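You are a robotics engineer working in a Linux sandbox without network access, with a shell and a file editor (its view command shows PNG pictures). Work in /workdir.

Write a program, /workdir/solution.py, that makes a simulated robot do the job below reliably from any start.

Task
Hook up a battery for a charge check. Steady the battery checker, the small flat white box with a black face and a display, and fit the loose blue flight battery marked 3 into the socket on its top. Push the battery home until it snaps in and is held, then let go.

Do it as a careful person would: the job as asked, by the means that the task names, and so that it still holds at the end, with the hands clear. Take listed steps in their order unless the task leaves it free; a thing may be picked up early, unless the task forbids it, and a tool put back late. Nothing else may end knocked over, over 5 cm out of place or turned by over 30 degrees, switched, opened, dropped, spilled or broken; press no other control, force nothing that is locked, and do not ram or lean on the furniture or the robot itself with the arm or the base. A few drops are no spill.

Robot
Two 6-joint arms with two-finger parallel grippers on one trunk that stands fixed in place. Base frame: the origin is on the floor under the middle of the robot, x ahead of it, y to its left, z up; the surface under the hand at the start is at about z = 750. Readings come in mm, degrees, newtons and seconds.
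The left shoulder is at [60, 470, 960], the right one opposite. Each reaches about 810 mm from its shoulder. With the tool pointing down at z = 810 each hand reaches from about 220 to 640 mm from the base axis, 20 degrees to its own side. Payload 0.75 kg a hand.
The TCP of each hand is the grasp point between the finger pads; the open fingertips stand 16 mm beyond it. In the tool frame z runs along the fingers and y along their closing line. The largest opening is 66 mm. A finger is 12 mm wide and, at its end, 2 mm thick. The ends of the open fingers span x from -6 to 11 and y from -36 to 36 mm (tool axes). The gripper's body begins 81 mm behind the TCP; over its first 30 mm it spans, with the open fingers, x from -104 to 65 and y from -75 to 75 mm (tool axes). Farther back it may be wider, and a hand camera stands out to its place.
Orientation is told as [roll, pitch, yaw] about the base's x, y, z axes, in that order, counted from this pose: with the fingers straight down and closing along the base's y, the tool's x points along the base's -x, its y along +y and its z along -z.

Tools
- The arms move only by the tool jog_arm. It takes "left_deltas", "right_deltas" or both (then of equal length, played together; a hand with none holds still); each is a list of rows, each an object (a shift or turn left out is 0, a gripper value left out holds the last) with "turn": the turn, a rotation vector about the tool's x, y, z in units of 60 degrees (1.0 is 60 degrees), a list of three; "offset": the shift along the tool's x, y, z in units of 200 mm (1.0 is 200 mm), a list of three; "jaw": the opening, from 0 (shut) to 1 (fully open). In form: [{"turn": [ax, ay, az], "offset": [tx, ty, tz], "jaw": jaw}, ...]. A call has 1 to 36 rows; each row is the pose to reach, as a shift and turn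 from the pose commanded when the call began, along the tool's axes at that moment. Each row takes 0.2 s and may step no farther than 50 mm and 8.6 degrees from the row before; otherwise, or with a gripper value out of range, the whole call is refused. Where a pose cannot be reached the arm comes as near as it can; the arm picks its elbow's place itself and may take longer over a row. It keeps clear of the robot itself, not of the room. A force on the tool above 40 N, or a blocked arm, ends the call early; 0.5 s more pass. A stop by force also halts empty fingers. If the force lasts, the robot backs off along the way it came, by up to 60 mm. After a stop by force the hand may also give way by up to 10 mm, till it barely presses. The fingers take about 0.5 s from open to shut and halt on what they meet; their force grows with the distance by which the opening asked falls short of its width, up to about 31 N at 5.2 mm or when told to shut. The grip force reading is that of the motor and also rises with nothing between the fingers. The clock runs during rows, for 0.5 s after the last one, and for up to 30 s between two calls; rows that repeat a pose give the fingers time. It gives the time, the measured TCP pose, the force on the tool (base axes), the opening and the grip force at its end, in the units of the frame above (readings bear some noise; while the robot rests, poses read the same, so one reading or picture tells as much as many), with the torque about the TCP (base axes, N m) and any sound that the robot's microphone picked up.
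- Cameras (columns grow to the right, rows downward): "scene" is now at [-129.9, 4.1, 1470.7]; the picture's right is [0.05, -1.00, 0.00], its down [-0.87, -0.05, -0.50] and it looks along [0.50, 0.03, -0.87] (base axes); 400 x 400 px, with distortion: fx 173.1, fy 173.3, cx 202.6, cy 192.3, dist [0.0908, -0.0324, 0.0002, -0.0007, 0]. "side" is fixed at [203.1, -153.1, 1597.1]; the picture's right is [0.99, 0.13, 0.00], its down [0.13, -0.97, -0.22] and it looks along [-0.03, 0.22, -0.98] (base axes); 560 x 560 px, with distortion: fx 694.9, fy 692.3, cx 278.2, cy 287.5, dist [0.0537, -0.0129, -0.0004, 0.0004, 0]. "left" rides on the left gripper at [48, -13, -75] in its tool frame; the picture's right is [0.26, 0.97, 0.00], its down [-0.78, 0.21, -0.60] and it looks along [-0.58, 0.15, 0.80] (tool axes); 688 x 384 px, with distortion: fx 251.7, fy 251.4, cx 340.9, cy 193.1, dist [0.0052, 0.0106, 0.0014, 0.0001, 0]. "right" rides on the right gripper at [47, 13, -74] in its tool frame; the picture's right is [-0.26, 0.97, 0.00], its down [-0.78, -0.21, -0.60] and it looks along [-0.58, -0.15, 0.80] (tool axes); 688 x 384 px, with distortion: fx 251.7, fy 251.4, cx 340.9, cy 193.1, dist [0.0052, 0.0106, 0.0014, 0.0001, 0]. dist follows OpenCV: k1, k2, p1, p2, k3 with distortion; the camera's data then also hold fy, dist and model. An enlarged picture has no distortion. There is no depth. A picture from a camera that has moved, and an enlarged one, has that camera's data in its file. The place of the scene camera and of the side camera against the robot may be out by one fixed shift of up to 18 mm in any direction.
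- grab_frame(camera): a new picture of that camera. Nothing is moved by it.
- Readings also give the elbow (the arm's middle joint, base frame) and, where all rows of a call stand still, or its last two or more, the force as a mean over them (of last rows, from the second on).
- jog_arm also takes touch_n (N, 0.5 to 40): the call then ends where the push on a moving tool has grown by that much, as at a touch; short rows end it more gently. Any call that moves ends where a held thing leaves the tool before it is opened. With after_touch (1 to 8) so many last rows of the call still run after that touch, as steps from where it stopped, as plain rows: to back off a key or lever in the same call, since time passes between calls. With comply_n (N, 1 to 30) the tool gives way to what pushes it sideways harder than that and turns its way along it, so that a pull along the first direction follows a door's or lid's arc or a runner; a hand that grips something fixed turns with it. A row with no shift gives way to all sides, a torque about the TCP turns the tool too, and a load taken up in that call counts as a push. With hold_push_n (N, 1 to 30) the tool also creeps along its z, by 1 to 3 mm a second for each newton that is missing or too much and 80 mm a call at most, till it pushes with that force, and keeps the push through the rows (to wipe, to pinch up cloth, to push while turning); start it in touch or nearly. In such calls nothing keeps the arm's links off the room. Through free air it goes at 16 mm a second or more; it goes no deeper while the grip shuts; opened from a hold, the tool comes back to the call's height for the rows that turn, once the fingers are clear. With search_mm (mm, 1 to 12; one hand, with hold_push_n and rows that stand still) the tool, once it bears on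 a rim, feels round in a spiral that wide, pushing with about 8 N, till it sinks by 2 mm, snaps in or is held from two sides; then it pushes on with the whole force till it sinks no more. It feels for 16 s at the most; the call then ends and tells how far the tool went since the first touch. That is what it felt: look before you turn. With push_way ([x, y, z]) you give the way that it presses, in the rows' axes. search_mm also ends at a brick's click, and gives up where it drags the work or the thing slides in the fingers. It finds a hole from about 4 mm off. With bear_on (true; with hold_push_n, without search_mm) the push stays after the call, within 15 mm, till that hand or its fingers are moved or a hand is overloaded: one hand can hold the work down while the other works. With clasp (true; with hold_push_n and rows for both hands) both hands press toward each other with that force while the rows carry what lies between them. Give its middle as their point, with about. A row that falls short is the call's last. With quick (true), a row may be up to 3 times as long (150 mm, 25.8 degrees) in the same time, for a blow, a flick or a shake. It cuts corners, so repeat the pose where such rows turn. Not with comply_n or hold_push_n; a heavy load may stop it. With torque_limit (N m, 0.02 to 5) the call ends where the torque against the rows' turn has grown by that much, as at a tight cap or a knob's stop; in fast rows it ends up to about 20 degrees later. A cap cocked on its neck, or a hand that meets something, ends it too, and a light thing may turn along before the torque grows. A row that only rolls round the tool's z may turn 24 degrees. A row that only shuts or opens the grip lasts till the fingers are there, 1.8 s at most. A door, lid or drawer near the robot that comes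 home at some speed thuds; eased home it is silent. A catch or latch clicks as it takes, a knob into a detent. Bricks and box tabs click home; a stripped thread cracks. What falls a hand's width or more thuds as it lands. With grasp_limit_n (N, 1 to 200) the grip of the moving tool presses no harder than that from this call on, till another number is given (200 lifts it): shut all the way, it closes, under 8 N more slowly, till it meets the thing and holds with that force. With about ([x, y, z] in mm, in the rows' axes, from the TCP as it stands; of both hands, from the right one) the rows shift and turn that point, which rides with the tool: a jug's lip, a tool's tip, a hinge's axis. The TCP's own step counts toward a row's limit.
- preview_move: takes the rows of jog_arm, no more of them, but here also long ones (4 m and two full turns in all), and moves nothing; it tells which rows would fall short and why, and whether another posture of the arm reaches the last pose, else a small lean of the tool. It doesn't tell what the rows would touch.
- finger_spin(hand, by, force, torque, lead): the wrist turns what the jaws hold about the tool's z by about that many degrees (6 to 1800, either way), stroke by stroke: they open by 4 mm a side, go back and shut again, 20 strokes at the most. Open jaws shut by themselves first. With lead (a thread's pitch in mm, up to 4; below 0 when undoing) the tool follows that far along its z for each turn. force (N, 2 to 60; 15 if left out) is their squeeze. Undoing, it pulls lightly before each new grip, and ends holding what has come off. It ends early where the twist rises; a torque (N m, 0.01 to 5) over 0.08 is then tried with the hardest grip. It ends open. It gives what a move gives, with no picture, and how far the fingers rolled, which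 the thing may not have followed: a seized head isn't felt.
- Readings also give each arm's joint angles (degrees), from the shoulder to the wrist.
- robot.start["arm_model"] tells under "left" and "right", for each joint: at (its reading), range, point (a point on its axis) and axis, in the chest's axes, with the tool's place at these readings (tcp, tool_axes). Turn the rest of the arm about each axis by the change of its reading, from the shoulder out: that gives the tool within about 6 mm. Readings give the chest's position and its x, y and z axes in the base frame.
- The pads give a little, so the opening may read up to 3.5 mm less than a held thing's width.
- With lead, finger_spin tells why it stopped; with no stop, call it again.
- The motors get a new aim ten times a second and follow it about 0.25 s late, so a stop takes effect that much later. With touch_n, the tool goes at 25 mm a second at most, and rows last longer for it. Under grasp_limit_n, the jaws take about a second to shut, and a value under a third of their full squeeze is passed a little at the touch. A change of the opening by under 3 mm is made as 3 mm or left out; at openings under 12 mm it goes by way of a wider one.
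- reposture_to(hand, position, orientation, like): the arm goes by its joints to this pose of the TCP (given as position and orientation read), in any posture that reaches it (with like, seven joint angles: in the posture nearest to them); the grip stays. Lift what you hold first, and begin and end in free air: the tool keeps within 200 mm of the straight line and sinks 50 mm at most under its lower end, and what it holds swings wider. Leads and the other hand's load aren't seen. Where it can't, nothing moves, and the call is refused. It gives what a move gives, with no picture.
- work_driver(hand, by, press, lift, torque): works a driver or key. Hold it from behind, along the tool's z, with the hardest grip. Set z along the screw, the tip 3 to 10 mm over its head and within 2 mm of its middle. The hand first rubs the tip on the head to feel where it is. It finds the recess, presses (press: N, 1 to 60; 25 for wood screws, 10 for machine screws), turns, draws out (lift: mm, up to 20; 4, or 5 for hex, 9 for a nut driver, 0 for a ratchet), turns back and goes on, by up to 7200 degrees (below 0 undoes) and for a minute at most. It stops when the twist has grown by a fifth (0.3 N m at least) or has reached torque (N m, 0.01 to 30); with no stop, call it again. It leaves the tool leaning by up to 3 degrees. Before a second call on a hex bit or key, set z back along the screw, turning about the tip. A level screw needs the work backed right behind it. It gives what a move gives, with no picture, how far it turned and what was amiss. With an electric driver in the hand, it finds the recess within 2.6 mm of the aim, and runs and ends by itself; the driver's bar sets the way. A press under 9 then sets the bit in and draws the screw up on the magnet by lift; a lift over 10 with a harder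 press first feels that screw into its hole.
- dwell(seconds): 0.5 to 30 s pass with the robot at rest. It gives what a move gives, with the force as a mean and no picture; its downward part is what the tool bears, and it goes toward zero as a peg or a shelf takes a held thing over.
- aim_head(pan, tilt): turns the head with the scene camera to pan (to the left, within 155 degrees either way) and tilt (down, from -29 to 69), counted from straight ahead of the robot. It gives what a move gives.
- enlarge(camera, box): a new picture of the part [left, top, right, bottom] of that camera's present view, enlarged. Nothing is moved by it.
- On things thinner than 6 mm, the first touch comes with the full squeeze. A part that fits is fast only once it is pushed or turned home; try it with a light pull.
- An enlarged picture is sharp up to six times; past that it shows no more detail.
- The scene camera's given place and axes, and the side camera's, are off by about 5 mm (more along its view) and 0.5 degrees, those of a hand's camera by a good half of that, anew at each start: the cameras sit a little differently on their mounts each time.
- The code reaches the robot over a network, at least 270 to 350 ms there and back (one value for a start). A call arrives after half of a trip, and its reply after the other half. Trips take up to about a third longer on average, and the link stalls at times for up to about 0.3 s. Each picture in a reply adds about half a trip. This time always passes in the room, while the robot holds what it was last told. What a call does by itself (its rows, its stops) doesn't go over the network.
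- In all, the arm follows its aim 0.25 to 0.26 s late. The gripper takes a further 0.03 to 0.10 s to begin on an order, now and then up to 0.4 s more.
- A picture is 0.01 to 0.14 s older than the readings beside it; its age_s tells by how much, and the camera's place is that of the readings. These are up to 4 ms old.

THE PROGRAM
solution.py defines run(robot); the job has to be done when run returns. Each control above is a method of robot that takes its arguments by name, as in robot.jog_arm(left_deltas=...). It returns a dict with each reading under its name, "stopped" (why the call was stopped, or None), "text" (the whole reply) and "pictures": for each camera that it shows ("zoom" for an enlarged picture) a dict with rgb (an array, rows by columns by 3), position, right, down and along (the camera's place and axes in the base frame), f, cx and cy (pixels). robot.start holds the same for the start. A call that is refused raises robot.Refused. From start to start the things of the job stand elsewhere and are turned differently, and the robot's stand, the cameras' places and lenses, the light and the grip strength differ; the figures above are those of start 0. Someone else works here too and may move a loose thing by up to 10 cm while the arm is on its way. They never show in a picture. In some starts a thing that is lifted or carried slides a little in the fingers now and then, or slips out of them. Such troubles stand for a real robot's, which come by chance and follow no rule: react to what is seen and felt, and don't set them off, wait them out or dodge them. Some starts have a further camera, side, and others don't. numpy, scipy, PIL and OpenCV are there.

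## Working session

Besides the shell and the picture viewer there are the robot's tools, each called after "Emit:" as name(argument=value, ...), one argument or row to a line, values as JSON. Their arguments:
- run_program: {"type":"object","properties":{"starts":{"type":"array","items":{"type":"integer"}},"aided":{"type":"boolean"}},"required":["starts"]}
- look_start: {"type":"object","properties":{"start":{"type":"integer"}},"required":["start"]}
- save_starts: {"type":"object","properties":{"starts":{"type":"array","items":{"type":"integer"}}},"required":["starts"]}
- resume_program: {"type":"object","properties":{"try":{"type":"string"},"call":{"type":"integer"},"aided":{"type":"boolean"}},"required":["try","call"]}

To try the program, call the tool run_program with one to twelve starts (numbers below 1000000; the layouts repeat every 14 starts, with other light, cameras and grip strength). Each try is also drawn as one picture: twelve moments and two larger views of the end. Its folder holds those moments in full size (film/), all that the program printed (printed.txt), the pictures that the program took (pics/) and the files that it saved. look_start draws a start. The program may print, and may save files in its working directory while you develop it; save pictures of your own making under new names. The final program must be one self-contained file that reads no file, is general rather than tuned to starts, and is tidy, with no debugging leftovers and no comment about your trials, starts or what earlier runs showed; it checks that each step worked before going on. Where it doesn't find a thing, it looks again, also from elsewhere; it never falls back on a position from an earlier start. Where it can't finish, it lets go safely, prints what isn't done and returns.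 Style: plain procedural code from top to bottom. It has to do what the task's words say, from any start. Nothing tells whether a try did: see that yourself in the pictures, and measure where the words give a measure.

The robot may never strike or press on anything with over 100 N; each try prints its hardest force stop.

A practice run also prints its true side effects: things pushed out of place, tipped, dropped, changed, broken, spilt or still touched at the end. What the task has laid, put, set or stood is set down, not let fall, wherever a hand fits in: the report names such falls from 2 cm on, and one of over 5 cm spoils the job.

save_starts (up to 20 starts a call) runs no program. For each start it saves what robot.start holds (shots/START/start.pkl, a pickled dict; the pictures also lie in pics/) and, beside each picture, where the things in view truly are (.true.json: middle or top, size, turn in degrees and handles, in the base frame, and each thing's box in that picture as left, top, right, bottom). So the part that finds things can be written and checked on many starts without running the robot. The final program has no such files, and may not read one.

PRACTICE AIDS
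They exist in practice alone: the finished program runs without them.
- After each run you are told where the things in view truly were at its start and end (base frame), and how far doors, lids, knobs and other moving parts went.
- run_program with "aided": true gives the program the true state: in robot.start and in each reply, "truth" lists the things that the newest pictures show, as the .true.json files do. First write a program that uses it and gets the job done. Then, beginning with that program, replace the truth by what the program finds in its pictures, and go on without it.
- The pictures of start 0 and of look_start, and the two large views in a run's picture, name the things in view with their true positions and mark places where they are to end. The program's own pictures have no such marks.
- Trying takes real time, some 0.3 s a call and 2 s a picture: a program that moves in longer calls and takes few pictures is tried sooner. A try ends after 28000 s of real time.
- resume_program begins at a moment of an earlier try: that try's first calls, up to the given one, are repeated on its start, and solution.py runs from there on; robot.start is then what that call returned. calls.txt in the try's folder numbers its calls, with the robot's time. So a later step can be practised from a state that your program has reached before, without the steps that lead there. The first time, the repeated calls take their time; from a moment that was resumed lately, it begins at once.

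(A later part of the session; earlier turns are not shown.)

View /workdir/runs/037_start123/film.png

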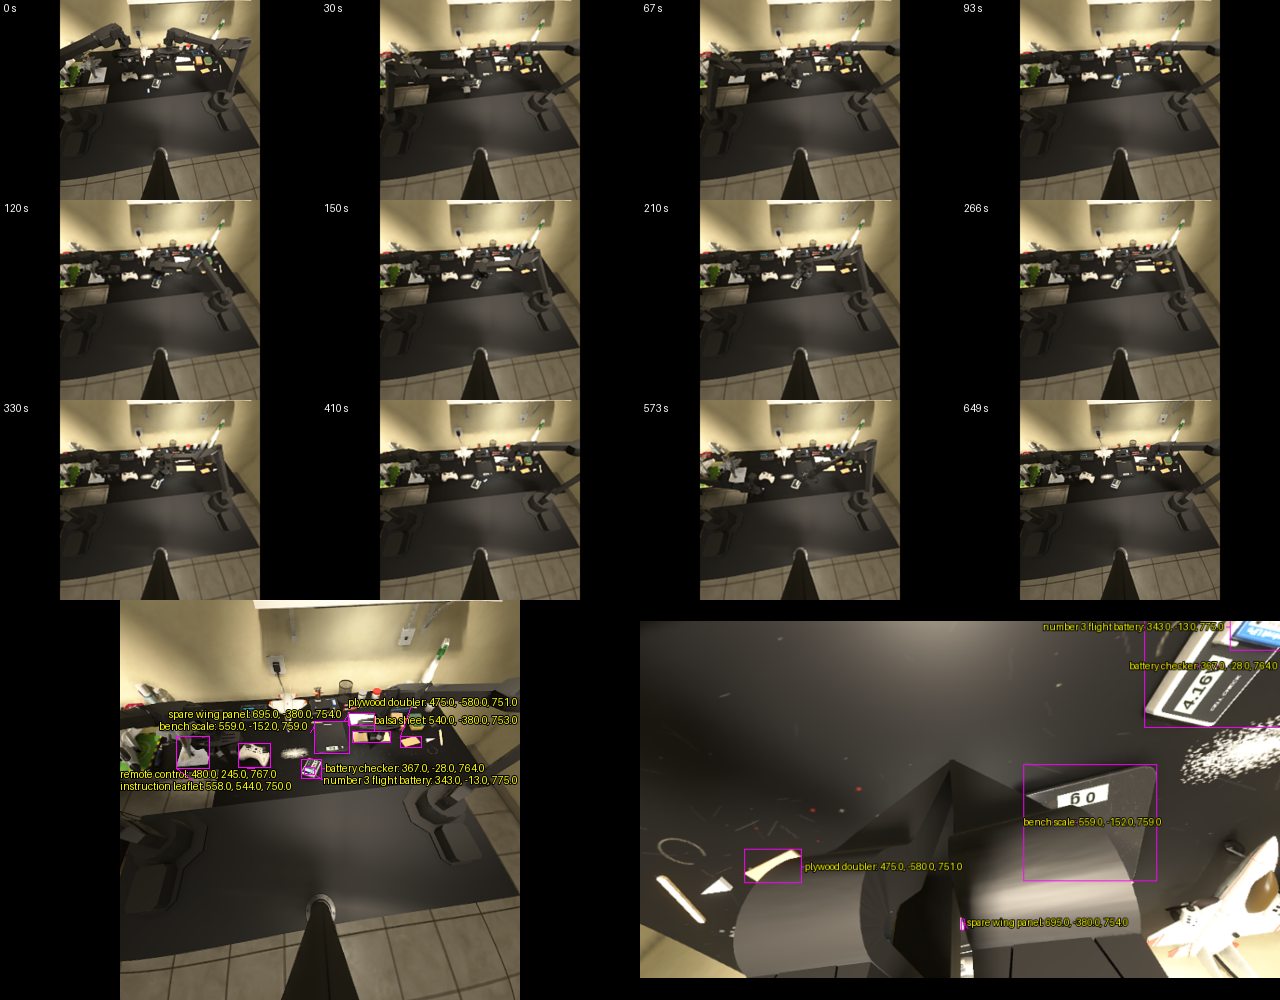

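```bash
cd /workdir; cat dev/n/0_head.py dev/n/1_see.py
```

```text
"""Steadies the battery checker with one hand and fits flight battery 3 into its socket with the other.

Poses are 4 x 4 matrices in millimetres. In the checker's frame the socket lies toward +x and its end wall
toward +y; in the battery's frame the connector points along +y. The arms are soft and read their own
pose only roughly, so every fine move is steered by the camera of the hand that makes it.
"""
from contextlib import suppress
from itertools import product

import cv2
import numpy as np
from scipy.spatial.distance import cdist
from scipy.spatial.transform import Rotation

HANDS = ("left", "right")
UP = np.array([0.0, 0.0, 1.0])
DOWN = np.diag([-1.0, 1.0, -1.0])
TIP = np.array([5.0, 0.0, 16.0])
TIP_HALF_WIDTH = 6.0
TIP_CLEARANCE = 1.5
GAPE, WIDEST = 40.0, 66.0

TABLE_Z = 750.0
DECK_EDGE, DECK_TOP, CLUTTER_EDGE = 180.0, 835.0, 450.0
FACE_Z = 20.0
SOCKET_X, SEAT_Y = 28.0, -2.0
CARRY_HEIGHT, PRESS_DEPTH = 45.0, 8.0
CLEAR_FIT = 0.57

# Prints are flat rectangles (low, high, height, corner, brighter side, layer);
# blocks are rounded boxes (low, high, radius, layer). Layer 0 is brightness and layer 1 is blueness.
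CHECKER = {
    "name": "checker", "top": FACE_Z, "radius": 66.0, "grid": 0.6, "least": 0.5,
    "box": ((-47.5, -35, 0), (47.5, 35, 29)), "play": (20, 20, 20, 1, 1, 8),
    "prints": [((-43.4, -30.9), (43.4, 30.9), FACE_Z, 4.0, -1, 0),
               ((-40.0, -1.0), (6.1, 19.0), FACE_Z + 0.3, 0.8, 1, 0)],
    "blocks": [((-47.5, -35.0, 0.0), (47.5, 35.0, FACE_Z), 4.5, 0),
               ((13.7, 8.0, FACE_Z - 1), (16.7, 22.0, FACE_Z + 4), 1.3, 0),
               ((39.3, 8.0, FACE_Z - 1), (42.3, 22.0, FACE_Z + 4), 1.3, 0),
               ((13.0, 23.0, FACE_Z - 1), (43.0, 28.0, FACE_Z + 9), 1.3, 0)],
}
BATTERY = {
    "name": "battery", "top": 9.0, "radius": 27.0, "grid": 1.2, "least": 0.42,
    "box": ((-10, -23, 0), (10, 23, 9)), "play": (8, 8, 2, 0.5, 0.5, 8),
    "prints": [((-2.35, -19.6), (8.15, 19.6), 9.1, 0.8, 1, 0)],
    "blocks": [((-9.7, -22.5, 0.0), (9.7, 22.5, 9.0), 1.2, 1)],
}
OVERTURNED = dict(BATTERY, prints=[])
ON_EDGE = dict(OVERTURNED, top=19.4, box=((-5, -23, 0), (5, 23, 20)), blocks=[((-4.5, -22.5, 0.0), (4.5, 22.5, 19.4), 1.2, 1)])


class Setback(Exception):
    """A step did not work out, so the hands have to draw back and begin again."""


# Poses

def frame(rotation=None, position=(0, 0, 0)):
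    pose = np.eye(4)
    pose[:3, 3] = position
    if rotation is not None:
        pose[:3, :3] = rotation
    return pose


def turned(x=0.0, y=0.0, z=0.0):
    return Rotation.from_euler("xyz", [x, y, z], degrees=True).as_matrix()


def inverse(pose):
    return np.linalg.inv(pose)


def carried(pose, points):
    return np.asarray(points, float) @ pose[:3, :3].T + pose[:3, 3]


def raised(pose, height):
    return frame(None, UP * height) @ pose


def rotvec(rotation):
    return Rotation.from_matrix(rotation).as_rotvec(degrees=True)


def heading(pose):
    return np.degrees(np.arctan2(pose[1, 0], pose[0, 0]))


def gap(a, b):
    return np.linalg.norm(a[:3, 3] - b[:3, 3]), np.linalg.norm(rotvec(a[:3, :3].T @ b[:3, :3]))


def between(a, b, part):
    turn = Rotation.from_rotvec(rotvec(a[:3, :3].T @ b[:3, :3]) * part, degrees=True).as_matrix()
    return frame(a[:3, :3] @ turn, a[:3, 3] + part * (b[:3, 3] - a[:3, 3]))


def levelled(pose, beyond=0.0):
    """The pose laid flat, if it slants by more than so many degrees."""
    flat = frame(turned(z=heading(pose)), pose[:3, 3])
    return flat if gap(pose, flat)[1] > beyond else pose


def corners(pose, low, high):
    return carried(pose, [(x, y, z) for x in (low[0], high[0]) for y in (low[1], high[1]) for z in (low[2], high[2])])


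def in_socket(y=0.0, z=0.0):
    return frame(None, (SOCKET_X, y, FACE_Z + z))


# Finding the checker and the battery in a picture

def camera_pose(pic):
    axes = Rotation.from_matrix(np.column_stack([pic["right"], pic["down"], pic["along"]]))
    return frame(axes.as_matrix(), pic["position"])


def project(pic, points):
    local = (np.asarray(points, float) - pic["position"]) @ np.column_stack([pic["right"], pic["down"], pic["along"]])
    depth = np.maximum(local[..., 2], 1.0)
    return np.stack([pic["cx"] + pic["f"] * local[..., 0] / depth,
                     pic["cy"] + pic.get("fy", pic["f"]) * local[..., 1] / depth], -1)


def layers(pic):
    rgb = pic["rgb"].astype(np.float32)
    return [rgb[..., 0], 1.5 * np.maximum(0.85 * rgb[..., 2] - rgb[..., 0], 0)]


def sample(image, uv):
    uv = uv.astype(np.float32)
    return cv2.remap(image, uv[..., 0], uv[..., 1], cv2.INTER_LINEAR, borderMode=cv2.BORDER_REPLICATE)


def behind(eye, points, low, high):
    """Which points a box hides from the eye."""
    way = points - eye
    way = np.where(np.abs(way) < 1e-9, 1e-9, way)
    a, b = (np.asarray(low) - eye) / way, (np.asarray(high) - eye) / way
    enter, leave = np.minimum(a, b).max(1), np.maximum(a, b).min(1)
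    return (enter < leave) & (enter < 0.995) & (leave > 0)


def outline(model, eye):
    """Points on the edges that a model shows to the eye, with their directions, brighter sides and layers."""
    unit, lines = np.eye(3), []
    for low, high, z, corner, bright, layer in model["prints"]:
        for along, across in ((0, 1), (1, 0)):
            for side, level in ((1, low[across]), (-1, high[across])):
                start = (low[along] + corner) * unit[along] + level * unit[across] + z * UP
                lines.append((start, along, high[along] - low[along] - 2 * corner, unit[across] * side * bright, layer, None))
    for index, (low, high, radius, layer) in enumerate(model["blocks"]):
        core = np.array([np.add(low, radius), np.subtract(high, radius)])
        for along, b, c in ((0, 1, 2), (1, 2, 0), (2, 0, 1)):
            for i, j in ((0, 0), (0, 1), (1, 0), (1, 1)):
                start, out = core[0].copy(), (2 * i - 1) * unit[b] + (2 * j - 1) * unit[c]
                start[b], start[c] = core[i, b], core[j, c]
                view = eye - start
                if (out[b] * view[b] > 0) != (out[c] * view[c] > 0):
                    normal = view[b] * unit[c] - view[c] * unit[b]
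                    normal *= np.sign(normal @ out) / np.linalg.norm(normal)
                    lines.append((start + radius * normal, along, core[1, along] - core[0, along], -normal, layer, index))
    edges, owners = [], []
    for start, along, length, bright, layer, owner in lines:
        for step in np.linspace(0, length, int(length) + 2):
            edges.append([*(start + step * unit[along]), *unit[along], *bright, layer])
            owners.append(-1 if owner is None else owner)
    edges, owners, shown = np.array(edges), np.array(owners), True
    for index, (low, high, _, _) in enumerate(model["blocks"]):
        shown &= (owners == index) | ~behind(eye, edges[:, :3], low, high)
    edges = edges[shown]
    return edges[:, :3], edges[:, 3:6], edges[:, 6:9], edges[:, 9].astype(int)


def guesses(pic, model, centre, span, headings, count):
    """The best flat placements of a model within span of centre, by matching edge directions in a view from above."""
    grid, radius = model["grid"], model["radius"]
    ticks = np.arange(-span - radius, span + radius, 1 / grid)
    xs, ys = np.meshgrid(centre[0] + ticks, centre[1] + ticks)
    uv = project(pic, np.stack([xs, ys, np.full_like(xs, centre[2] + model["top"])], -1))
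    inside = ((uv > 0) & (uv < np.array(pic["rgb"].shape[1::-1]) - 1)).all(-1)
    pixels = pic["f"] / np.linalg.norm(centre - pic["position"]) / grid
    fields = []
    for image in layers(pic):
        flat = cv2.GaussianBlur(sample(cv2.GaussianBlur(image, (0, 0), 0.4 * pixels + 0.1), uv), (0, 0), 1.1)
        gy, gx = np.gradient(flat)
        fields += [g * inside / (np.hypot(gx, gy) + 6.0) for g in (gx, gy)]
    fields = np.dstack(fields).astype(np.float32)
    size, found = int(2 * radius * grid) + 1, []
    for yaw in headings:
        rotation = turned(z=yaw)
        eye = (pic["position"] - centre) @ rotation
        points, _, bright, layer = outline(model, eye)
        points = eye + (points - eye) * ((model["top"] - eye[2]) / (points[:, 2] - eye[2]))[:, None]
        u, v = np.round(((points @ rotation.T)[:, :2] + radius) * grid).astype(int).clip(0, size - 1).T
        stencil = np.zeros((size, size, 4), np.float32)
        for axis in (0, 1):
            np.add.at(stencil, (v, u, 2 * layer + axis), (bright @ rotation.T)[:, axis] / len(points))
        score = cv2.matchTemplate(fields, stencil, cv2.TM_CCORR)
        for _ in range(2):
            _, best, _, (u, v) = cv2.minMaxLoc(score)
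            found.append((best, yaw, xs[v, u] + radius, ys[v, u] + radius))
            cv2.circle(score, (u, v), int(0.3 * radius * grid), 0, -1)
    poses = []
    for _, yaw, x, y in sorted(found, reverse=True):
        pose = frame(turned(z=yaw), (x, y, centre[2]))
        if len(poses) < count and all(np.any(np.greater(gap(pose, other), (6, 20))) for other in poses):
            poses.append(pose)
    return poses


def edge_offsets(pic, images, model, pose, reach, cover):
    """The model's edge points in view, their normals in the picture and how far the real edges lie along these."""
    eye = carried(inverse(pose), pic["position"])
    points, along, bright, layer = outline(model, eye)
    world = carried(pose, points)
    uv = project(pic, world)
    tangent = project(pic, carried(pose, points + 0.1 * along)) - uv
    tangent /= np.linalg.norm(tangent, axis=1, keepdims=True) + 1e-9
    normal = tangent[:, ::-1] * [1, -1]
    normal *= np.sign(((project(pic, carried(pose, points + 0.1 * bright)) - uv) * normal).sum(1))[:, None]
    seen = ((uv > 3) & (uv < np.array(images[0].shape[::-1]) - 4)).all(1)
    for place, low, high in cover:
        seen &= ~behind(carried(inverse(place), pic["position"]), carried(inverse(place), world), low, high)
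    if seen.sum() < 30:
        return None
    points, uv, tangent, normal, layer = points[seen], uv[seen], tangent[seen], normal[seen], layer[seen]
    scale = pic["f"] / np.linalg.norm(points - eye, axis=1).mean()
    steps = np.linspace(-1, 1, 49) * max(reach * scale, 2.5)
    slope = np.zeros((len(uv), len(steps)), np.float32)
    for index, image in enumerate(images):
        for shift in (-1.5, 0, 1.5):
            line = (uv + shift * tangent)[:, None] + steps[:, None] * normal[:, None]
            rise = sample(image, line + normal[:, None]) - sample(image, line - normal[:, None])
            slope += rise * (layer == index)[:, None] / 3
    inner = slope[:, 1:-1]
    peaks = (inner >= slope[:, :-2]) & (inner > slope[:, 2:]) & (inner > 6)
    merit = peaks * np.sqrt(np.abs(inner)) * (1 - 0.5 * np.abs(steps[1:-1]) / steps[-1])
    best, rows = merit.argmax(1) + 1, np.arange(len(uv))
    before, at, after = (slope[rows, best + k] for k in (-1, 0, 1))
    fine = np.clip((before - after) / np.minimum(2 * (before - 2 * at + after), -1e-6), -0.5, 0.5)
    return points, uv, normal, steps[best] + fine * (steps[1] - steps[0]), peaks.any(1), scale, seen.mean()


def refine(pic, model, guess, play, cover=(), reaches=(5, 3.5, 2.5, 1.5, 1, 0.7, 0.7), needed=0.4):
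    """Fits a model's edges to a picture, within play (mm, degrees) of the guess. Gives the pose and the share
    of the edges that fit, which is marked down where less than the needed part of them is in view."""
    images = [cv2.GaussianBlur(image, (0, 0), 0.8) for image in layers(pic)]
    shift, prior = np.zeros(6), 1 / np.square(play)

    def pose_at(change):
        return guess @ frame(Rotation.from_rotvec(change[3:], degrees=True).as_matrix(), change[:3])

    def errors_at(change):
        return ((project(pic, carried(pose_at(change), points)) - uv) * normal).sum(1) - offset

    for reach in reaches:
        measured = edge_offsets(pic, images, model, pose_at(shift), reach, cover)
        if measured is None:
            return guess, 0.0
        points, uv, normal, offset, found, scale, in_view = measured
        errors = errors_at(shift)
        jacobian = np.column_stack([(errors_at(shift + 0.01 * unit) - errors) / 0.01 for unit in np.eye(6)])
        step, width = np.zeros(6), max(0.25 * reach * scale, 0.5)
        for _ in range(6):
            weight = found / (1 + ((errors + jacobian @ step) / width) ** 2) ** 2 / (4 * width) ** 2
            step = -np.linalg.solve(jacobian.T @ (weight[:, None] * jacobian) + np.diag(prior),
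                                    jacobian.T @ (weight * errors) + prior * shift)
        shift += step
    fitting = found & (np.abs(errors_at(shift)) < max(0.35 * scale, 0.8))
    return pose_at(shift), fitting.mean() * min(1.0, in_view / needed)


def locate(pic, model, expect, span, cover=(), tilt=3.0):
    """The fit of a model where it is expected, or a clearly better one within span of that or at a slant.
    Where glare washes out the battery's label, its outline has to do."""
    best = refine(pic, model, expect, (8, 8, 8, tilt, tilt, 8), cover)
    to_beat = best[1] + 0.1
    for height in (0, -12, 12):
        if to_beat > 0.85:
            break
        for guess in guesses(pic, model, expect[:3, 3] + height * UP, span, heading(expect) + np.arange(-15, 16, 5), 3):
            fit = refine(pic, model, guess, (8, 8, 8, 3, 3, 8), cover)
            if fit[1] > to_beat:
                best, to_beat = fit, fit[1]
    if model is not CHECKER and 0.3 < best[1] < 0.8:
        top = frame(None, model["top"] * UP)
        slants = [turned(x=x) for x in (-28, -14, 14, 28)] + [turned(y=y) for y in (-15, 15)]
        fits = [refine(pic, model, best[0] @ top @ frame(slant) @ inverse(top), (8, 8, 8, 8, 8, 8), cover) for slant in slants]
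        best = max([best] + [fit for fit in fits if fit[1] > best[1] + 0.12], key=lambda fit: fit[1])
    if model is BATTERY and 0.3 < best[1] < CLEAR_FIT:
        pose, score = refine(pic, OVERTURNED, best[0], (8, 8, 8, 3, 3, 8), cover)
        best = (pose, 0.75 * score) if 0.75 * score > best[1] else best
    return best


def blueness(pic, battery, x, z):
    """How blue a line along the battery looks: about 0 on the white label and 0.4 on the bare wrap."""
    uv = project(pic, carried(battery, [(x, y, z) for y in np.linspace(-17, 17, 18)]))
    red, _, blue = sample(pic["rgb"], uv[None])[0].astype(float).T
    return np.mean((blue - red) / (blue + red + 10))


def colour_match(pic, model, pose):
    """From 0 to 1: how clearly a battery's upper side has its label where the model has it, or is bare like the model."""
    band, label = (blueness(pic, pose, side * model["box"][1][0] / 2, model["top"]) for side in (-1, 1))
    if model["prints"]:
        return np.clip((band - label) / 0.025, 0, 1) * (label < 0.2)
    return float(min(band, label) > 0.14)


def label_fits(pic, battery):
    """Whether the battery lies label up and this way round."""
    this, that = (refine(pic, BATTERY, battery @ frame(turned(z=turn)), (8, 8, 8, 3, 3, 8))[1] for turn in (0, 180))
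    return this > that - 0.1 and blueness(pic, battery, 5, BATTERY["top"]) < 0.16


def display_lit(pic, checker):
    """Whether dark figures stand on the checker's pale display, as they do while a battery is connected."""
    ys, xs = np.mgrid[0:18:0.25, -39:5:0.25]
    patch = sample(layers(pic)[0], project(pic, carried(checker, np.stack([xs, ys, np.full_like(xs, FACE_Z)], -1))))
    ground = cv2.morphologyEx(patch, cv2.MORPH_CLOSE, np.ones((21, 21)))
    return np.mean(ground - patch > 0.25 * ground + 12) > 0.085
```

```bash
cd /workdir; cat dev/n/2_arm.py dev/n/3_move.py
```

```text
# The arms' shape and reach

JOINT_LOW = np.array([-150.0, 9.0, 16.0, -175.0, 10.0, -175.0])
JOINT_HIGH = np.array([150.0, 150.0, 160.0, 175.0, 126.0, 175.0])
JOINT_SPARE = np.array([5.0, 2.5, 13.0, 9.0, 9.0, 9.0])


def arm_from(start, hand):
    model = start["arm_model"][hand]
    chest = frame(np.array(start["chest axes"]).T, start["chest position"])
    chain = carried(chest, [model["point"][1], model["point"][3], model["point"][5], model["tcp"]])
    return {"shoulder": chain[0], "links": np.linalg.norm(np.diff(chain, axis=0), axis=1)}


def joints_for(arm, poses):
    """Waist, shoulder, elbow, forearm roll, wrist bend and tool roll for each of these tool poses."""
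    poses = np.reshape(poses, (-1, 4, 4))
    upper, fore, hand = arm["links"]
    x, y, z = (poses[:, :3, 3] - hand * poses[:, :3, 2] - arm["shoulder"]).T
    span = np.clip(np.sqrt(x * x + y * y + z * z), 50, upper + fore - 0.01)
    waist = np.arctan2(y, x)
    rise = np.arctan2(z, np.hypot(x, y)) + np.arccos((span ** 2 + upper ** 2 - fore ** 2) / (2 * span * upper))
    elbow = np.arccos((span ** 2 - upper ** 2 - fore ** 2) / (2 * upper * fore))
    forearm = Rotation.from_euler("ZY", np.c_[waist, elbow - rise])
    wrist = (forearm.inv() * Rotation.from_matrix(poses[:, :3, :3] @ turned(y=-90))).as_euler("XYX")
    return np.degrees(np.c_[waist, rise, elbow, wrist])


def poses_for(arm, joints):
    """The tool poses, and the forearm's directions, at these joint angles."""
    joints = np.reshape(joints, (-1, 6))
    waist, rise, elbow = joints[:, :3].T
    upper = Rotation.from_euler("ZY", np.c_[waist, -rise], degrees=True)
    forearm = Rotation.from_euler("ZY", np.c_[waist, elbow - rise], degrees=True)
    hand = forearm * Rotation.from_euler("XYX", joints[:, 3:], degrees=True)
    poses = np.tile(np.eye(4), (len(joints), 1, 1))
    poses[:, :3, :3] = hand.as_matrix() @ turned(y=90)
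    poses[:, :3, 3] = arm["shoulder"] + sum(link.apply([length, 0, 0])
                                            for link, length in zip((upper, forearm, hand), arm["links"]))
    return poses, forearm.apply([1, 0, 0])


def in_reach(arm, poses, spare=1.0):
    joints = joints_for(arm, poses)
    return ((joints > JOINT_LOW + spare * JOINT_SPARE) & (joints < JOINT_HIGH - spare * JOINT_SPARE)).all(1)


def balls_of(arm, poses, opening):
    """Centres and radii of balls that cover hand and forearm at each pose; the first 16 are the fingers."""
    balls = [(x, side * (opening / 2 + y), z, radius) for side in (-1, 1) for x, y, z, radius in
             ((5, 1, 12, 6), (3, 3, 0, 9), (-5, 7, -16, 11), (7, 7, -16, 11),
              (-11, 12, -36, 15), (11, 12, -36, 15), (-7, 11, -62, 16), (7, 11, -62, 16))]
    balls += [(x, y, -95, 20) for x in (-11, 11) for y in (-60, -36, -12, 12, 36, 60)]
    balls += [(54, -12, -82, 15), (54, 12, -82, 15), (-45, 0, -120, 16), (-84, 0, -122, 31),
              (0, 0, -130, 30), (0, 0, -165, 32)]
    balls, poses = np.array(balls, float), np.reshape(poses, (-1, 4, 4))
    centres = balls[:, :3] @ poses[:, :3, :3].transpose(0, 2, 1) + poses[:, None, :3, 3]
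    wrist = poses[:, :3, 3] - arm["links"][2] * poses[:, :3, 2]
    forearm = poses_for(arm, joints_for(arm, poses))[1]
    centres = np.concatenate([centres] + [(wrist - back * forearm)[:, None] for back in range(0, 201, 50)], 1)
    return centres, np.r_[balls[:, 3], 38, 42, 44, 44, 44]


def room_around(balls):
    """Clearance of each posture from the robot's deck and, but for the fingers, from the bench and its clutter."""
    centres, radii = balls
    x, y, z = np.moveaxis(centres, -1, 0)
    deck = np.hypot(np.maximum(x - DECK_EDGE, 0), np.maximum(z - DECK_TOP, 0)) - radii
    clutter = np.interp(x + radii, (CLUTTER_EDGE - 70, CLUTTER_EDGE), (0, 1)) * np.interp(y + radii, (110, 170), (22, 65))
    bench = z - radii - TABLE_Z - clutter
    return np.minimum(deck.min(1), bench[:, 16:].min(1))


def room_beside(checker, balls):
    """Clearance of each posture from the checker."""
    (centres, radii), (low, high) = balls, CHECKER["box"]
    local = carried(inverse(checker), centres)
    return (np.linalg.norm(local - local.clip(low, high), axis=2) - radii).min(1)


def room_between(these, those):
    """Clearance of each of these postures from all of those."""
    centres, radii = those[0].reshape(-1, 3), np.tile(those[1], len(those[0]))
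    return np.min([(cdist(these[0][:, k], centres) - radii).min(1) - radius for k, radius in enumerate(these[1])], 0)


# Planning

# A grip is the hand's turn about the upright and its lean away from its camera's side.
SIDE_GRIPS = [(turn, lean) for lean in (0, -12, 12, -24, 24, -34, 34) for turn in (-90, 90)]
END_GRIPS = [(turn, lean) for lean in (0, -18, 18, 38, -38) for turn in (0, 180)]


def fingertips_at(axes, spot):
    """The tool pose with these axes that has the fingertips over a spot and their lowest corner at its height."""
    return frame(axes, spot + UP * TIP_HALF_WIDTH * abs(axes[2, 0]) - axes @ TIP)


def grip_pose(grip):
    """The tool on the battery, with the fingertips just above its underside."""
    turn, lean = grip
    return fingertips_at(turned(y=lean, z=turn) @ DOWN, (0, -3.0 if turn % 180 else 0, TIP_CLEARANCE))


def gape(grip):
    return GAPE if grip[0] % 180 else WIDEST


def steady_poses():
    """Ways to press the shut fingertips on the checker's face, with space to skid and the camera well above it."""
    way, lean, roll = np.mgrid[0:360:15, 22:55:8, 0:360:20].reshape(3, -1)
    poses = []
    for axes in Rotation.from_euler("ZYZ", np.c_[way, lean, roll], degrees=True).as_matrix() @ DOWN:
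        for spot in ((-34, -21), (-34, 22), (-14, -21), (-14, 22), (1, -23), (0, 23)):
            x, y = spot + 14 * axes[:2, 2]
            if (axes @ (48, 0, -91))[2] > 52 and -39 < x < 7 and abs(y) < 27:
                poses.append(fingertips_at(axes, (*spot, FACE_Z)))
    return np.array(poses)


def room_at(rig, hand, grip, batteries, height, checker=None):
    """Clearance of a hand on its way down to a grip on each of these batteries; below zero where it cannot get there."""
    room = np.inf
    for rise in (-PRESS_DEPTH, height):
        poses = np.reshape(raised(batteries, rise) @ grip_pose(grip), (-1, 4, 4))
        joints, balls = joints_for(rig[hand], poses), balls_of(rig[hand], poses, gape(grip))
        spare = (np.minimum(joints - JOINT_LOW, JOINT_HIGH - joints) / JOINT_SPARE).min(1)
        room = np.minimum(room, np.minimum(room_around(balls), 100 * (spare - 1)))
        if checker is not None:
            room = np.minimum(room, room_beside(checker, balls) + 2)
    return room


def grasps_at(rig, battery, grips, checker):
    """The ways (hand, grip) in which the battery can be taken where it lies, the most upright first.
    A way that has failed twice is left out while there are others, as are the sides or ends after three failures."""
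    beside, failed = checker if on_bench(battery) else None, rig["failed"]
    ways = [(hand, grip) for grip in grips for hand in HANDS if room_at(rig, hand, grip, battery, 60, beside)[0] > 0]
    fresh = [way for way in ways if failed.count(way) < 2]
    return [way for way in fresh if sum(gape(grip) == gape(way[1]) for _, grip in failed) < 3] or fresh or ways


def on_bench(battery):
    return battery[2, 3] < TABLE_Z + FACE_Z / 2


def open_bench(checker, points):
    """How far these points lie from the checker, from the robot's deck and from the clutter at the back of the bench."""
    outside = np.abs((points - checker[:3, 3]) @ checker[:3, :2]) - CHECKER["box"][1][:2]
    beside = np.linalg.norm(np.maximum(outside, 0), axis=-1)
    return np.minimum(beside, np.minimum(points[..., 0] - DECK_EDGE, CLUTTER_EDGE - points[..., 0]))


def sliding_plan(rig, checker, model, battery):
    """A hand, its pose with shut fingertips on top of the battery, and a shift of both toward open bench."""
    outermost = corners(battery, *BATTERY["box"])
    shifts = [frame(None, turned(z=way) @ (45, 0, 0)) for way in range(0, 360, 15)]
    shifts.sort(key=lambda shift: -open_bench(checker, np.linspace(outermost, carried(shift, outermost), 4)).min(1).sum())
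    for shift, (turn, lean), hand in product(shifts[:5], SIDE_GRIPS + END_GRIPS, HANDS):
        pose = fingertips_at(turned(y=lean, z=turn) @ DOWN, (0, 0, model["top"]))
        path = [raised(battery @ pose, 60), battery @ pose, shift @ battery @ pose]
        balls = balls_of(rig[hand], path, 0)
        if in_reach(rig[hand], path).all() and min(*room_around(balls), *room_beside(checker, balls)) > 0:
            return hand, pose, shift
    raise Setback("the battery is out of reach")


def fitting_plans(rig, checker):
    """For each hand and grip on the battery, the other hand's steadying pose that leaves most room."""
    plans, display, poses = [], carried(checker, (-12, 9, FACE_Z)), steady_poses()
    for fit, hold in (HANDS, HANDS[::-1]):
        steady = poses[in_reach(rig[hold], checker @ poses) & in_reach(rig[hold], raised(checker, 60) @ poses, 0.3)]
        if not len(steady):
            continue
        holding = balls_of(rig[hold], checker @ steady, 0)
        own_room = room_around(holding)
        for grip in SIDE_GRIPS:
            tool = checker @ in_socket(SEAT_Y) @ grip_pose(grip)
            fit_room = room_at(rig, fit, grip, checker @ in_socket(SEAT_Y), 30)[0]
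            if fit_room < 0:
                continue
            fitting = balls_of(rig[fit], [tool, raised(tool, 35)], GAPE)
            room = np.minimum(room_between(holding, fitting), np.minimum(own_room, fit_room) + 10)
            sight = np.linspace(display, (tool @ rig[fit]["mount"])[:3, 3], 12)
            view = room_between(holding, (sight[None], np.zeros(len(sight))))
            merit = (np.interp(room, (-50, 22, 40), (-50, 22, 27)) + np.minimum(own_room, 35) / 5 + np.minimum(view, 15) / 2
                     + 3 * steady[:, 2, 0] - abs(grip[1]) / 3)
            for hand, pose in rig["tried"]:
                merit -= 6 * (hand == hold) * (np.einsum("nij,ij->n", steady[:, :3, :3], pose[:3, :3]) > 2.8)
            best = merit.argmax()
            if room[best] > 0:
                plans.append({"fit": fit, "grip": grip, "steady": steady[best], "merit": merit[best]})
    return plans


def resting_place(rig, checker, grasps):
    """A free place on the bench at which the battery can be held in each of these ways, given as (hand, grip)."""
    places = np.array([frame(turned(z=yaw), (x, y, TABLE_Z)) for x in range(250, 391, 20)
                       for y in range(-200, 141, 20) for yaw in range(0, 360, 15)])
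    merit = np.minimum(open_bench(checker, places[:, :3, 3]) - 55, 25)
    for hand, grip in grasps:
        merit = np.minimum(merit, room_at(rig, hand, grip, places, 60, checker))
    best = np.where(merit < 0, -np.inf, merit - np.linalg.norm(places[:, :2, 3] - (290, 0), axis=1) / 30
                    - np.maximum(places[:, 0, 3] - 330, 0) / 4).argmax()
    if merit[best] < 0:
        raise Setback("there is no place on the bench at which to pass the battery on")
    return places[best]


# Moving the arms

def tool_pose(reply, hand):
    return frame(turned(*reply[hand + "_orientation"]) @ DOWN, reply[hand + "_position"])


def set_up(robot):
    """For each arm: its shape, its commanded pose, how far each joint's command leads it when moving down
    and up, its camera with the error in that camera's depth, and the offset between the places that it reads
    and those that the head sees."""
    rig = {"robot": robot, "reply": robot.start, "scene": {"lens": robot.start["pictures"]["scene"], "offset": np.zeros(3), "rise": 0.0},
           "checker": np.eye(4), "grasp": None, "fit": "left", "laid": False, "heard": None, "tried": [], "missed": [], "failed": [], "fumbled": False}
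    for hand in HANDS:
        tool, lens = tool_pose(robot.start, hand), robot.start["pictures"][hand]
        rig[hand] = dict(arm_from(robot.start, hand), aim=tool, lens=lens, mount=inverse(tool) @ camera_pose(lens),
                         lead=np.array([[-0.2, -0.6, -0.3, -0.15, -0.25, -0.25], [0.2, 1.2, 0.3, 0.15, 0.25, 0.25]]),
                         offset=np.zeros(3), depth=0.0, astray=False)
    return rig


def where(rig, hand):
    return tool_pose(rig["reply"], hand)


def opening(rig, hand):
    return rig["reply"][hand + "_width"]


def push(rig, hand):
    return rig["reply"][hand + "_force"][2]


def other(hand):
    return HANDS[1 - HANDS.index(hand)]


def move(rig, hand, goals, jaw=None, pace=25.0, rest=1):
    """Commands a hand through the goals in straight lines, pace mm a row; jaw is the opening in mm."""
    arm, path = rig[hand], []
    for a, b in zip([arm["aim"]] + goals, goals):
        shift, turn = gap(a, b)
        count = int(max(shift / pace, turn / 7.0)) + 1
        path += [between(a, b, (k + 1) / count) for k in range(count)]
    path += [path[-1]] * rest
    for first in range(0, len(path), 24):
        steps = [inverse(arm["aim"]) @ pose for pose in path[first:first + 24]]
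        rows = [{"offset": (step[:3, 3] / 200).tolist(), "turn": (rotvec(step[:3, :3]) / 60).tolist()} for step in steps]
        if jaw is not None:
            rows = [dict(row, jaw=jaw / WIDEST) for row in rows]
        reply = rig["reply"] = rig["robot"].jog_arm(**{hand + "_deltas": rows})
        arm["aim"], rig["heard"] = arm["aim"] @ steps[-1], reply.get("heard") or rig["heard"]
        if reply["stopped"] or "out of reach" in reply["text"]:
            for name in HANDS if reply["stopped"] else [hand]:
                rig[name]["aim"], rig[name]["astray"] = where(rig, name), True
            raise Setback(f"the {hand} arm was held up ({reply['stopped'] or 'out of reach'})")


def set_jaw(rig, hand, jaw):
    move(rig, hand, [rig[hand]["aim"]], jaw, rest=3)


def rests(rig, hand):
    """Whether the hand stands so far above its command that something must bear it."""
    return where(rig, hand)[2, 3] - rig[hand]["aim"][2, 3] > 12


def settle(rig, hand, goal, within=1.0, tries=3):
    """Brings the measured pose onto the goal in a straight line, taking up each joint's friction first."""
    arm = rig[hand]
    if not in_reach(arm, goal, 0.0)[0]:
        raise Setback(f"the {hand} arm cannot reach its place")
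    for _ in range(tries):
        shift, turn = gap(where(rig, hand), goal)
        blocked = rests(rig, hand) and where(rig, hand)[2, 3] > goal[2, 3]
        if blocked or (shift < within and turn < 1.5 * within):
            break
        now, aimed, wanted = joints_for(arm, [where(rig, hand), arm["aim"], goal])
        way = np.sign(wanted - now) * (np.abs(wanted - now) > 0.04)
        side = ((way > 0).astype(int), np.arange(6))
        taut = aimed + 0.8 * way * np.maximum(way * (arm["lead"][side] - (aimed - now)), 0)
        aimed = taut + np.abs(way) * (wanted - now)
        move(rig, hand, list(poses_for(arm, [taut, aimed])[0]), pace=10.0, rest=4)
        reached = joints_for(arm, where(rig, hand))[0]
        slid = way * (reached - now) > 0.1
        arm["lead"][side] += 0.6 * slid * np.clip(aimed - reached - arm["lead"][side], -1, 1)


def swing(arm, start, goal):
    """Poses from start to goal along an even turn of the joints, with the height changing evenly too."""
    first, last = joints_for(arm, [start, goal])
    parts = np.linspace(0, 1, int(np.abs(last - first).max() / 12) + 4)[1:]
    poses = poses_for(arm, first + np.outer(parts, last - first))[0]
    poses[:, 2, 3] = start[2, 3] + parts * (goal[2, 3] - start[2, 3])
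    return list(poses)


def room_along(rig, hand, poses):
    """Clearance of a hand at these poses from the other arm, the deck, the bench and the checker."""
    moving, still = (balls_of(rig[name], frame(None, -rig[name]["offset"]) @ np.array(places), opening(rig, name))
                     for name, places in ((hand, poses), (other(hand), where(rig, other(hand)))))
    room = np.min([room_between(moving, still), room_around(moving) + 10, 3 * room_beside(rig["checker"], moving)], 0)
    return np.where(in_reach(rig[hand], poses, 0.1), room, -99)


def travel(rig, hand, goal, jaw=None):
    """Takes a hand to the goal through free air, by a detour where the direct way lacks room."""
    arm, start = rig[hand], rig[hand]["aim"]
    wanted = min(30, room_along(rig, hand, [start, goal]).min() - 3)
    routes = [[goal]]
    top = max(start[2, 3], goal[2, 3])
    climbs = (0, 25) if holds(rig, hand) else (0, 70)
    stops = [(x, y, top + climb) for climb in climbs for x in (280, 325, 370) for y in range(-300, 301, 50)]
    stops.sort(key=lambda at: np.linalg.norm(at - start[:3, 3]) + np.linalg.norm(at - goal[:3, 3]) + 4 * at[2])
    for stop in stops:
        routes.append([frame(start[:3, :3], stop), frame(goal[:3, :3], stop), goal])
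    best_room, best_path = -np.inf, None
    for route in routes:
        path = [pose for a, b in zip([start] + route, route) for pose in swing(arm, a, b)]
        room = room_along(rig, hand, path).min()
        if room > best_room:
            best_room, best_path = room, path
        if room >= wanted:
            break
    if best_room < min(wanted, 0):
        raise Setback(f"the {hand} arm has no free way")
    move(rig, hand, best_path, jaw)


def touch_down(rig, hand, contact, steps):
    """Comes down on the pose at which a touch is expected, until the hand has not followed so many small steps."""
    settle(rig, hand, raised(contact, 8), 0.0, 1)
    if gap(where(rig, hand), raised(contact, 8))[0] > 20:
        rig[hand]["astray"] = True
        raise Setback(f"the {hand} hand does not get down to its place")
    heights, pushes = [where(rig, hand)[2, 3]], [push(rig, hand)]
    while len(heights) <= steps or heights[-1 - steps] - heights[-1] > 0.8 * steps or pushes[-1] < 7:
        if heights[-1] < contact[2, 3] - 30 or len(heights) > 35:
            raise Setback(f"the {hand} hand finds nothing under it")
        if len(heights) > 8 and heights[-9] - heights[-1] < 2 and pushes[-1] < pushes[-9] + 1:
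            rig[hand]["aim"], rig[hand]["astray"] = where(rig, hand), True
            raise Setback(f"the {hand} arm goes no lower")
        move(rig, hand, [raised(rig[hand]["aim"], -2.5)])
        heights.append(where(rig, hand)[2, 3])
        pushes.append(push(rig, hand))


def relax(rig, hand, left=0.0):
    """Takes away the push that the hand's command makes, all but the left-over millimetres of it."""
    move(rig, hand, [raised(where(rig, hand), 2 - left)], pace=6.0)


def bear_down(rig, hand, start):
    """Presses a little harder, and steers back against any sideways drift from the start pose."""
    now = where(rig, hand)
    back = raised(start, now[2, 3] - start[2, 3]) @ inverse(now)
    move(rig, hand, [raised(back @ rig[hand]["aim"], -4)], pace=2.0)


def lift(rig, hand, height):
    """Draws a hand up as straight as its joints allow, with most care over the first stretch."""
    start, spare = where(rig, hand), 0.1 * JOINT_SPARE
    for part in sorted({min(height, 12), height}):
        joints = joints_for(rig[hand], raised(start, part)).clip(JOINT_LOW + spare, JOINT_HIGH - spare)
        settle(rig, hand, poses_for(rig[hand], joints)[0][0], 3.0, 2)


def holds(rig, hand):
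    return rig["grasp"] is not None and rig["grasp"][0] == hand


def park(rig, hand):
    """Takes a hand out to its own side; one that holds the battery stays low and keeps its wrist as it is."""
    arm, y = rig[hand], 280 if hand == "left" else -280
    goal = frame(DOWN, (330, y, 930))
    if holds(rig, hand):
        goals = []
        for x in (315, 335, 355):
            (x0, y0), (x1, y1) = np.array([arm["aim"][:2, 3], (x, y)]) - arm["shoulder"][:2]
            turn = turned(z=np.degrees(np.arctan2(y1, x1) - np.arctan2(y0, x0)))
            goals.append(frame(turn @ arm["aim"][:3, :3], (x, y, arm["aim"][2, 3])))
        goal = goals[np.minimum(room_along(rig, hand, goals), 35).argmax()]
    if gap(where(rig, hand), goal)[0] > 30:
        travel(rig, hand, goal)
    if arm["astray"]:
        here = {name: rig["reply"][f"{hand}_{name}"] for name in ("position", "orientation")}
        with suppress(rig["robot"].Refused):
            reply = rig["robot"].reposture_to(hand=hand, like=rig["reply"][hand + "_joint angles"], **here)
            arm["aim"], arm["astray"], rig["reply"] = where(rig, hand), False, reply


# Looking

def lens_of(rig, camera):
    """A camera's data at its present place."""
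    if camera not in HANDS:
        return rig[camera]["lens"]
    pose = where(rig, camera) @ rig[camera]["mount"]
    return dict(rig[camera]["lens"], position=pose[:3, 3], right=pose[:3, 0], down=pose[:3, 1], along=pose[:3, 2])


def close_up(rig, camera, points, margin):
    """An enlarged picture that frames these points, with the known error taken out of the camera's place."""
    lens = lens_of(rig, camera)
    size = np.array(lens["rgb"].shape[1::-1])
    uv = project(lens, points).clip(0, size)
    low, high = uv.min(0) - margin, uv.max(0) + margin
    extent = size * np.clip(((high - low) / size).max(), 1 / 6, 1)
    corner = ((low + high - extent) / 2).clip(0, size - extent)
    box = np.round(np.r_[corner, corner + extent]).astype(int).tolist()
    pic = rig["robot"].enlarge(camera=camera, box=box)["pictures"]["zoom"]
    shift = rig[camera]["depth"] * np.array(pic["along"]) if camera in HANDS else rig[camera]["rise"] * UP
    return dict(pic, position=pic["position"] + shift)


def around(model, pose, span):
    return corners(pose, *(np.array(model["box"]) + np.outer([-1, 1], [span, span, 0])))


def fingers(tool, width):
    """Boxes that stand for the fingers where they hide things from a camera."""
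    pieces = ((10, 5, 8, 17), (11, 9, -4, 8), (12, 14, -16, -4), (15, 19, -28, -16), (18, 25, -40, -28), (25, 30, -62, -40))
    return [(tool, (-wide, y, near), (wide, y + thick, far))
            for wide, thick, near, far in pieces for y in (width / 2, -width / 2 - thick)]


def hand_look(rig, hand, model, expect, span):
    """Where a hand's camera sees the thing, in that hand's own reckoning."""
    cover = fingers(where(rig, hand), opening(rig, hand))
    for reach in (span, span + 15):
        pic = close_up(rig, hand, around(model, expect, reach), 12)
        pose, score = locate(pic, model, expect, reach + 5, cover)
        if score > 0.55 and gap(pose, expect)[0] < span + 18:
            return pose
    raise Setback(f"the {hand} camera does not find the {model['name']} where it was")


def look_at_touch(rig, hand, model, expect, contact, propped=False):
    """Looks at a thing while the fingertips rest at a known height on it, which shows the error in the camera's
    depth. Beside a thing that may be propped up, they can truly be lower than that."""
    seen, along = hand_look(rig, hand, model, expect, 5), lens_of(rig, hand)["along"]
    error = (carried(inverse(seen) @ where(rig, hand), TIP)[2] - carried(contact, TIP)[2]) / along[2]
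    error = min(error, 0.0) if propped else error
    if abs(rig[hand]["depth"] + error) > 16:
        raise Setback(f"the {hand} hand has come to rest on something else")
    rig[hand]["depth"] += error
    return frame(None, along * error) @ seen


def socket_look(rig, hand, checker, battery, steadying, span=3, tilt=0.1):
    """The checker and the battery as the fitting hand sees them, and whether the display is lit."""
    cover = fingers(where(rig, hand), opening(rig, hand))
    for reach in (span, span + 25):
        pic = close_up(rig, hand, np.r_[around(CHECKER, checker, reach), around(BATTERY, battery, 3)], 12)
        seen, checker_score = locate(pic, CHECKER, checker, reach + 10,
                                     cover + fingers(checker @ steadying, 0) + [(battery, *BATTERY["box"])], tilt)
        expect = battery if holds(rig, hand) else seen @ inverse(checker) @ battery
        socket = [(seen, np.subtract(low, 0.5), np.add(high, 0.5)) for low, high, _, _ in CHECKER["blocks"][1:]]
        pose, battery_score = locate(pic, BATTERY, expect, 10, cover + socket, min(3 * tilt, 3))
        if min(checker_score, battery_score) > 0.5:
            return seen, pose, display_lit(pic, seen)
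    raise Setback(f"the {hand} camera has lost sight of the socket or the battery")


def far_look(rig, camera, model, centre, span):
    """The best fit of a model that lies flat within span of centre, turned any way."""
    reach = span + model["radius"]
    area = corners(frame(None, centre), (-reach, -reach, 0), (reach, reach, 0))
    area[:, 0] = area[:, 0].clip(DECK_EDGE, None)
    pic = close_up(rig, camera, area, 3)
    cover = [(np.eye(4), (-400, -700, 0), (DECK_EDGE, 700, DECK_TOP))]
    heights, play = (0,), model["play"]
    if camera in HANDS:
        cover += fingers(where(rig, camera), opening(rig, camera))
        heights, play = (0, -15, 15), (8, 8, 8, 3, 3, 8)
    fits = [refine(pic, model, guess, play, cover, (5, 3, 2, 1.5, 1.5), 0.75) for height in heights
            for guess in guesses(pic, model, centre + height * UP, span, range(0, 360, 6), 8)]
    if model is not CHECKER:
        fits = [(pose, score * colour_match(pic, model, pose)) for pose, score in fits]
    return max(fits, key=lambda fit: fit[1])


def misses(rig, model, pose):
    """How often a hand has gone there and not found the thing lying like that."""
    return sum(model is kind and np.hypot(*(pose - place)[:2, 3]) < 25 for kind, place in rig["missed"])


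def along_sight(eye, pose, height):
    """The flat pose at this height that the eye sees in the same direction."""
    sight = eye - pose[:3, 3]
    return frame(None, sight * (height - pose[2, 3]) / sight[2]) @ levelled(pose)


def survey(rig, camera, models, patches, least):
    """Searches these patches of the bench and checks each find in a closer picture; gives its pose and model,
    and the place from which it was seen."""
    offset, eye = rig[camera]["offset"], np.array(lens_of(rig, camera)["position"])
    for y in patches:
        found, best = None, least
        for model in models:
            pose, score = far_look(rig, camera, model, (335, y, TABLE_Z), 140)
            if score > 0.25:
                pose, score = far_look(rig, camera, model, (*pose[:2, 3], TABLE_Z), 25)
            if score > best and model is CHECKER and camera not in HANDS:
                rig[camera]["rise"] += TABLE_Z - pose[2, 3]
                pose[2, 3] = TABLE_Z
            pose = along_sight(eye - offset, frame(None, -offset) @ pose, TABLE_Z)
            if score > best and (camera in HANDS or misses(rig, model, pose) < 2):
                found, best = (pose, model, eye - offset), score
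                if model["prints"] and score > CLEAR_FIT:
                    break
        if found:
            return found
    return None


def find(rig, *models):
    """Where and how a thing lies: seen from the head, else with the arms out of the way, else from a free hand."""
    found = survey(rig, "scene", models[:1], (0, 250, -250), CLEAR_FIT)
    if found is None:
        for hand in HANDS:
            park(rig, hand)
        found = survey(rig, "scene", models, (0, 125, -125, 250, -250), models[0]["least"])
    for hand, side in zip(HANDS, (1, -1)):
        if found is None and not holds(rig, hand):
            for turn, y in ((140, 80), (0, 40), (90, 220)):
                travel(rig, hand, frame(turned(z=side * turn) @ DOWN, (330, side * y, 920)), jaw=WIDEST)
                found = survey(rig, hand, models, (side * y,), CLEAR_FIT)
                if found:
                    break
            park(rig, hand)
    if found is None:
        rig["missed"].clear()
        raise Setback(f"the {models[0]['name']} is not to be seen")
    return found
```

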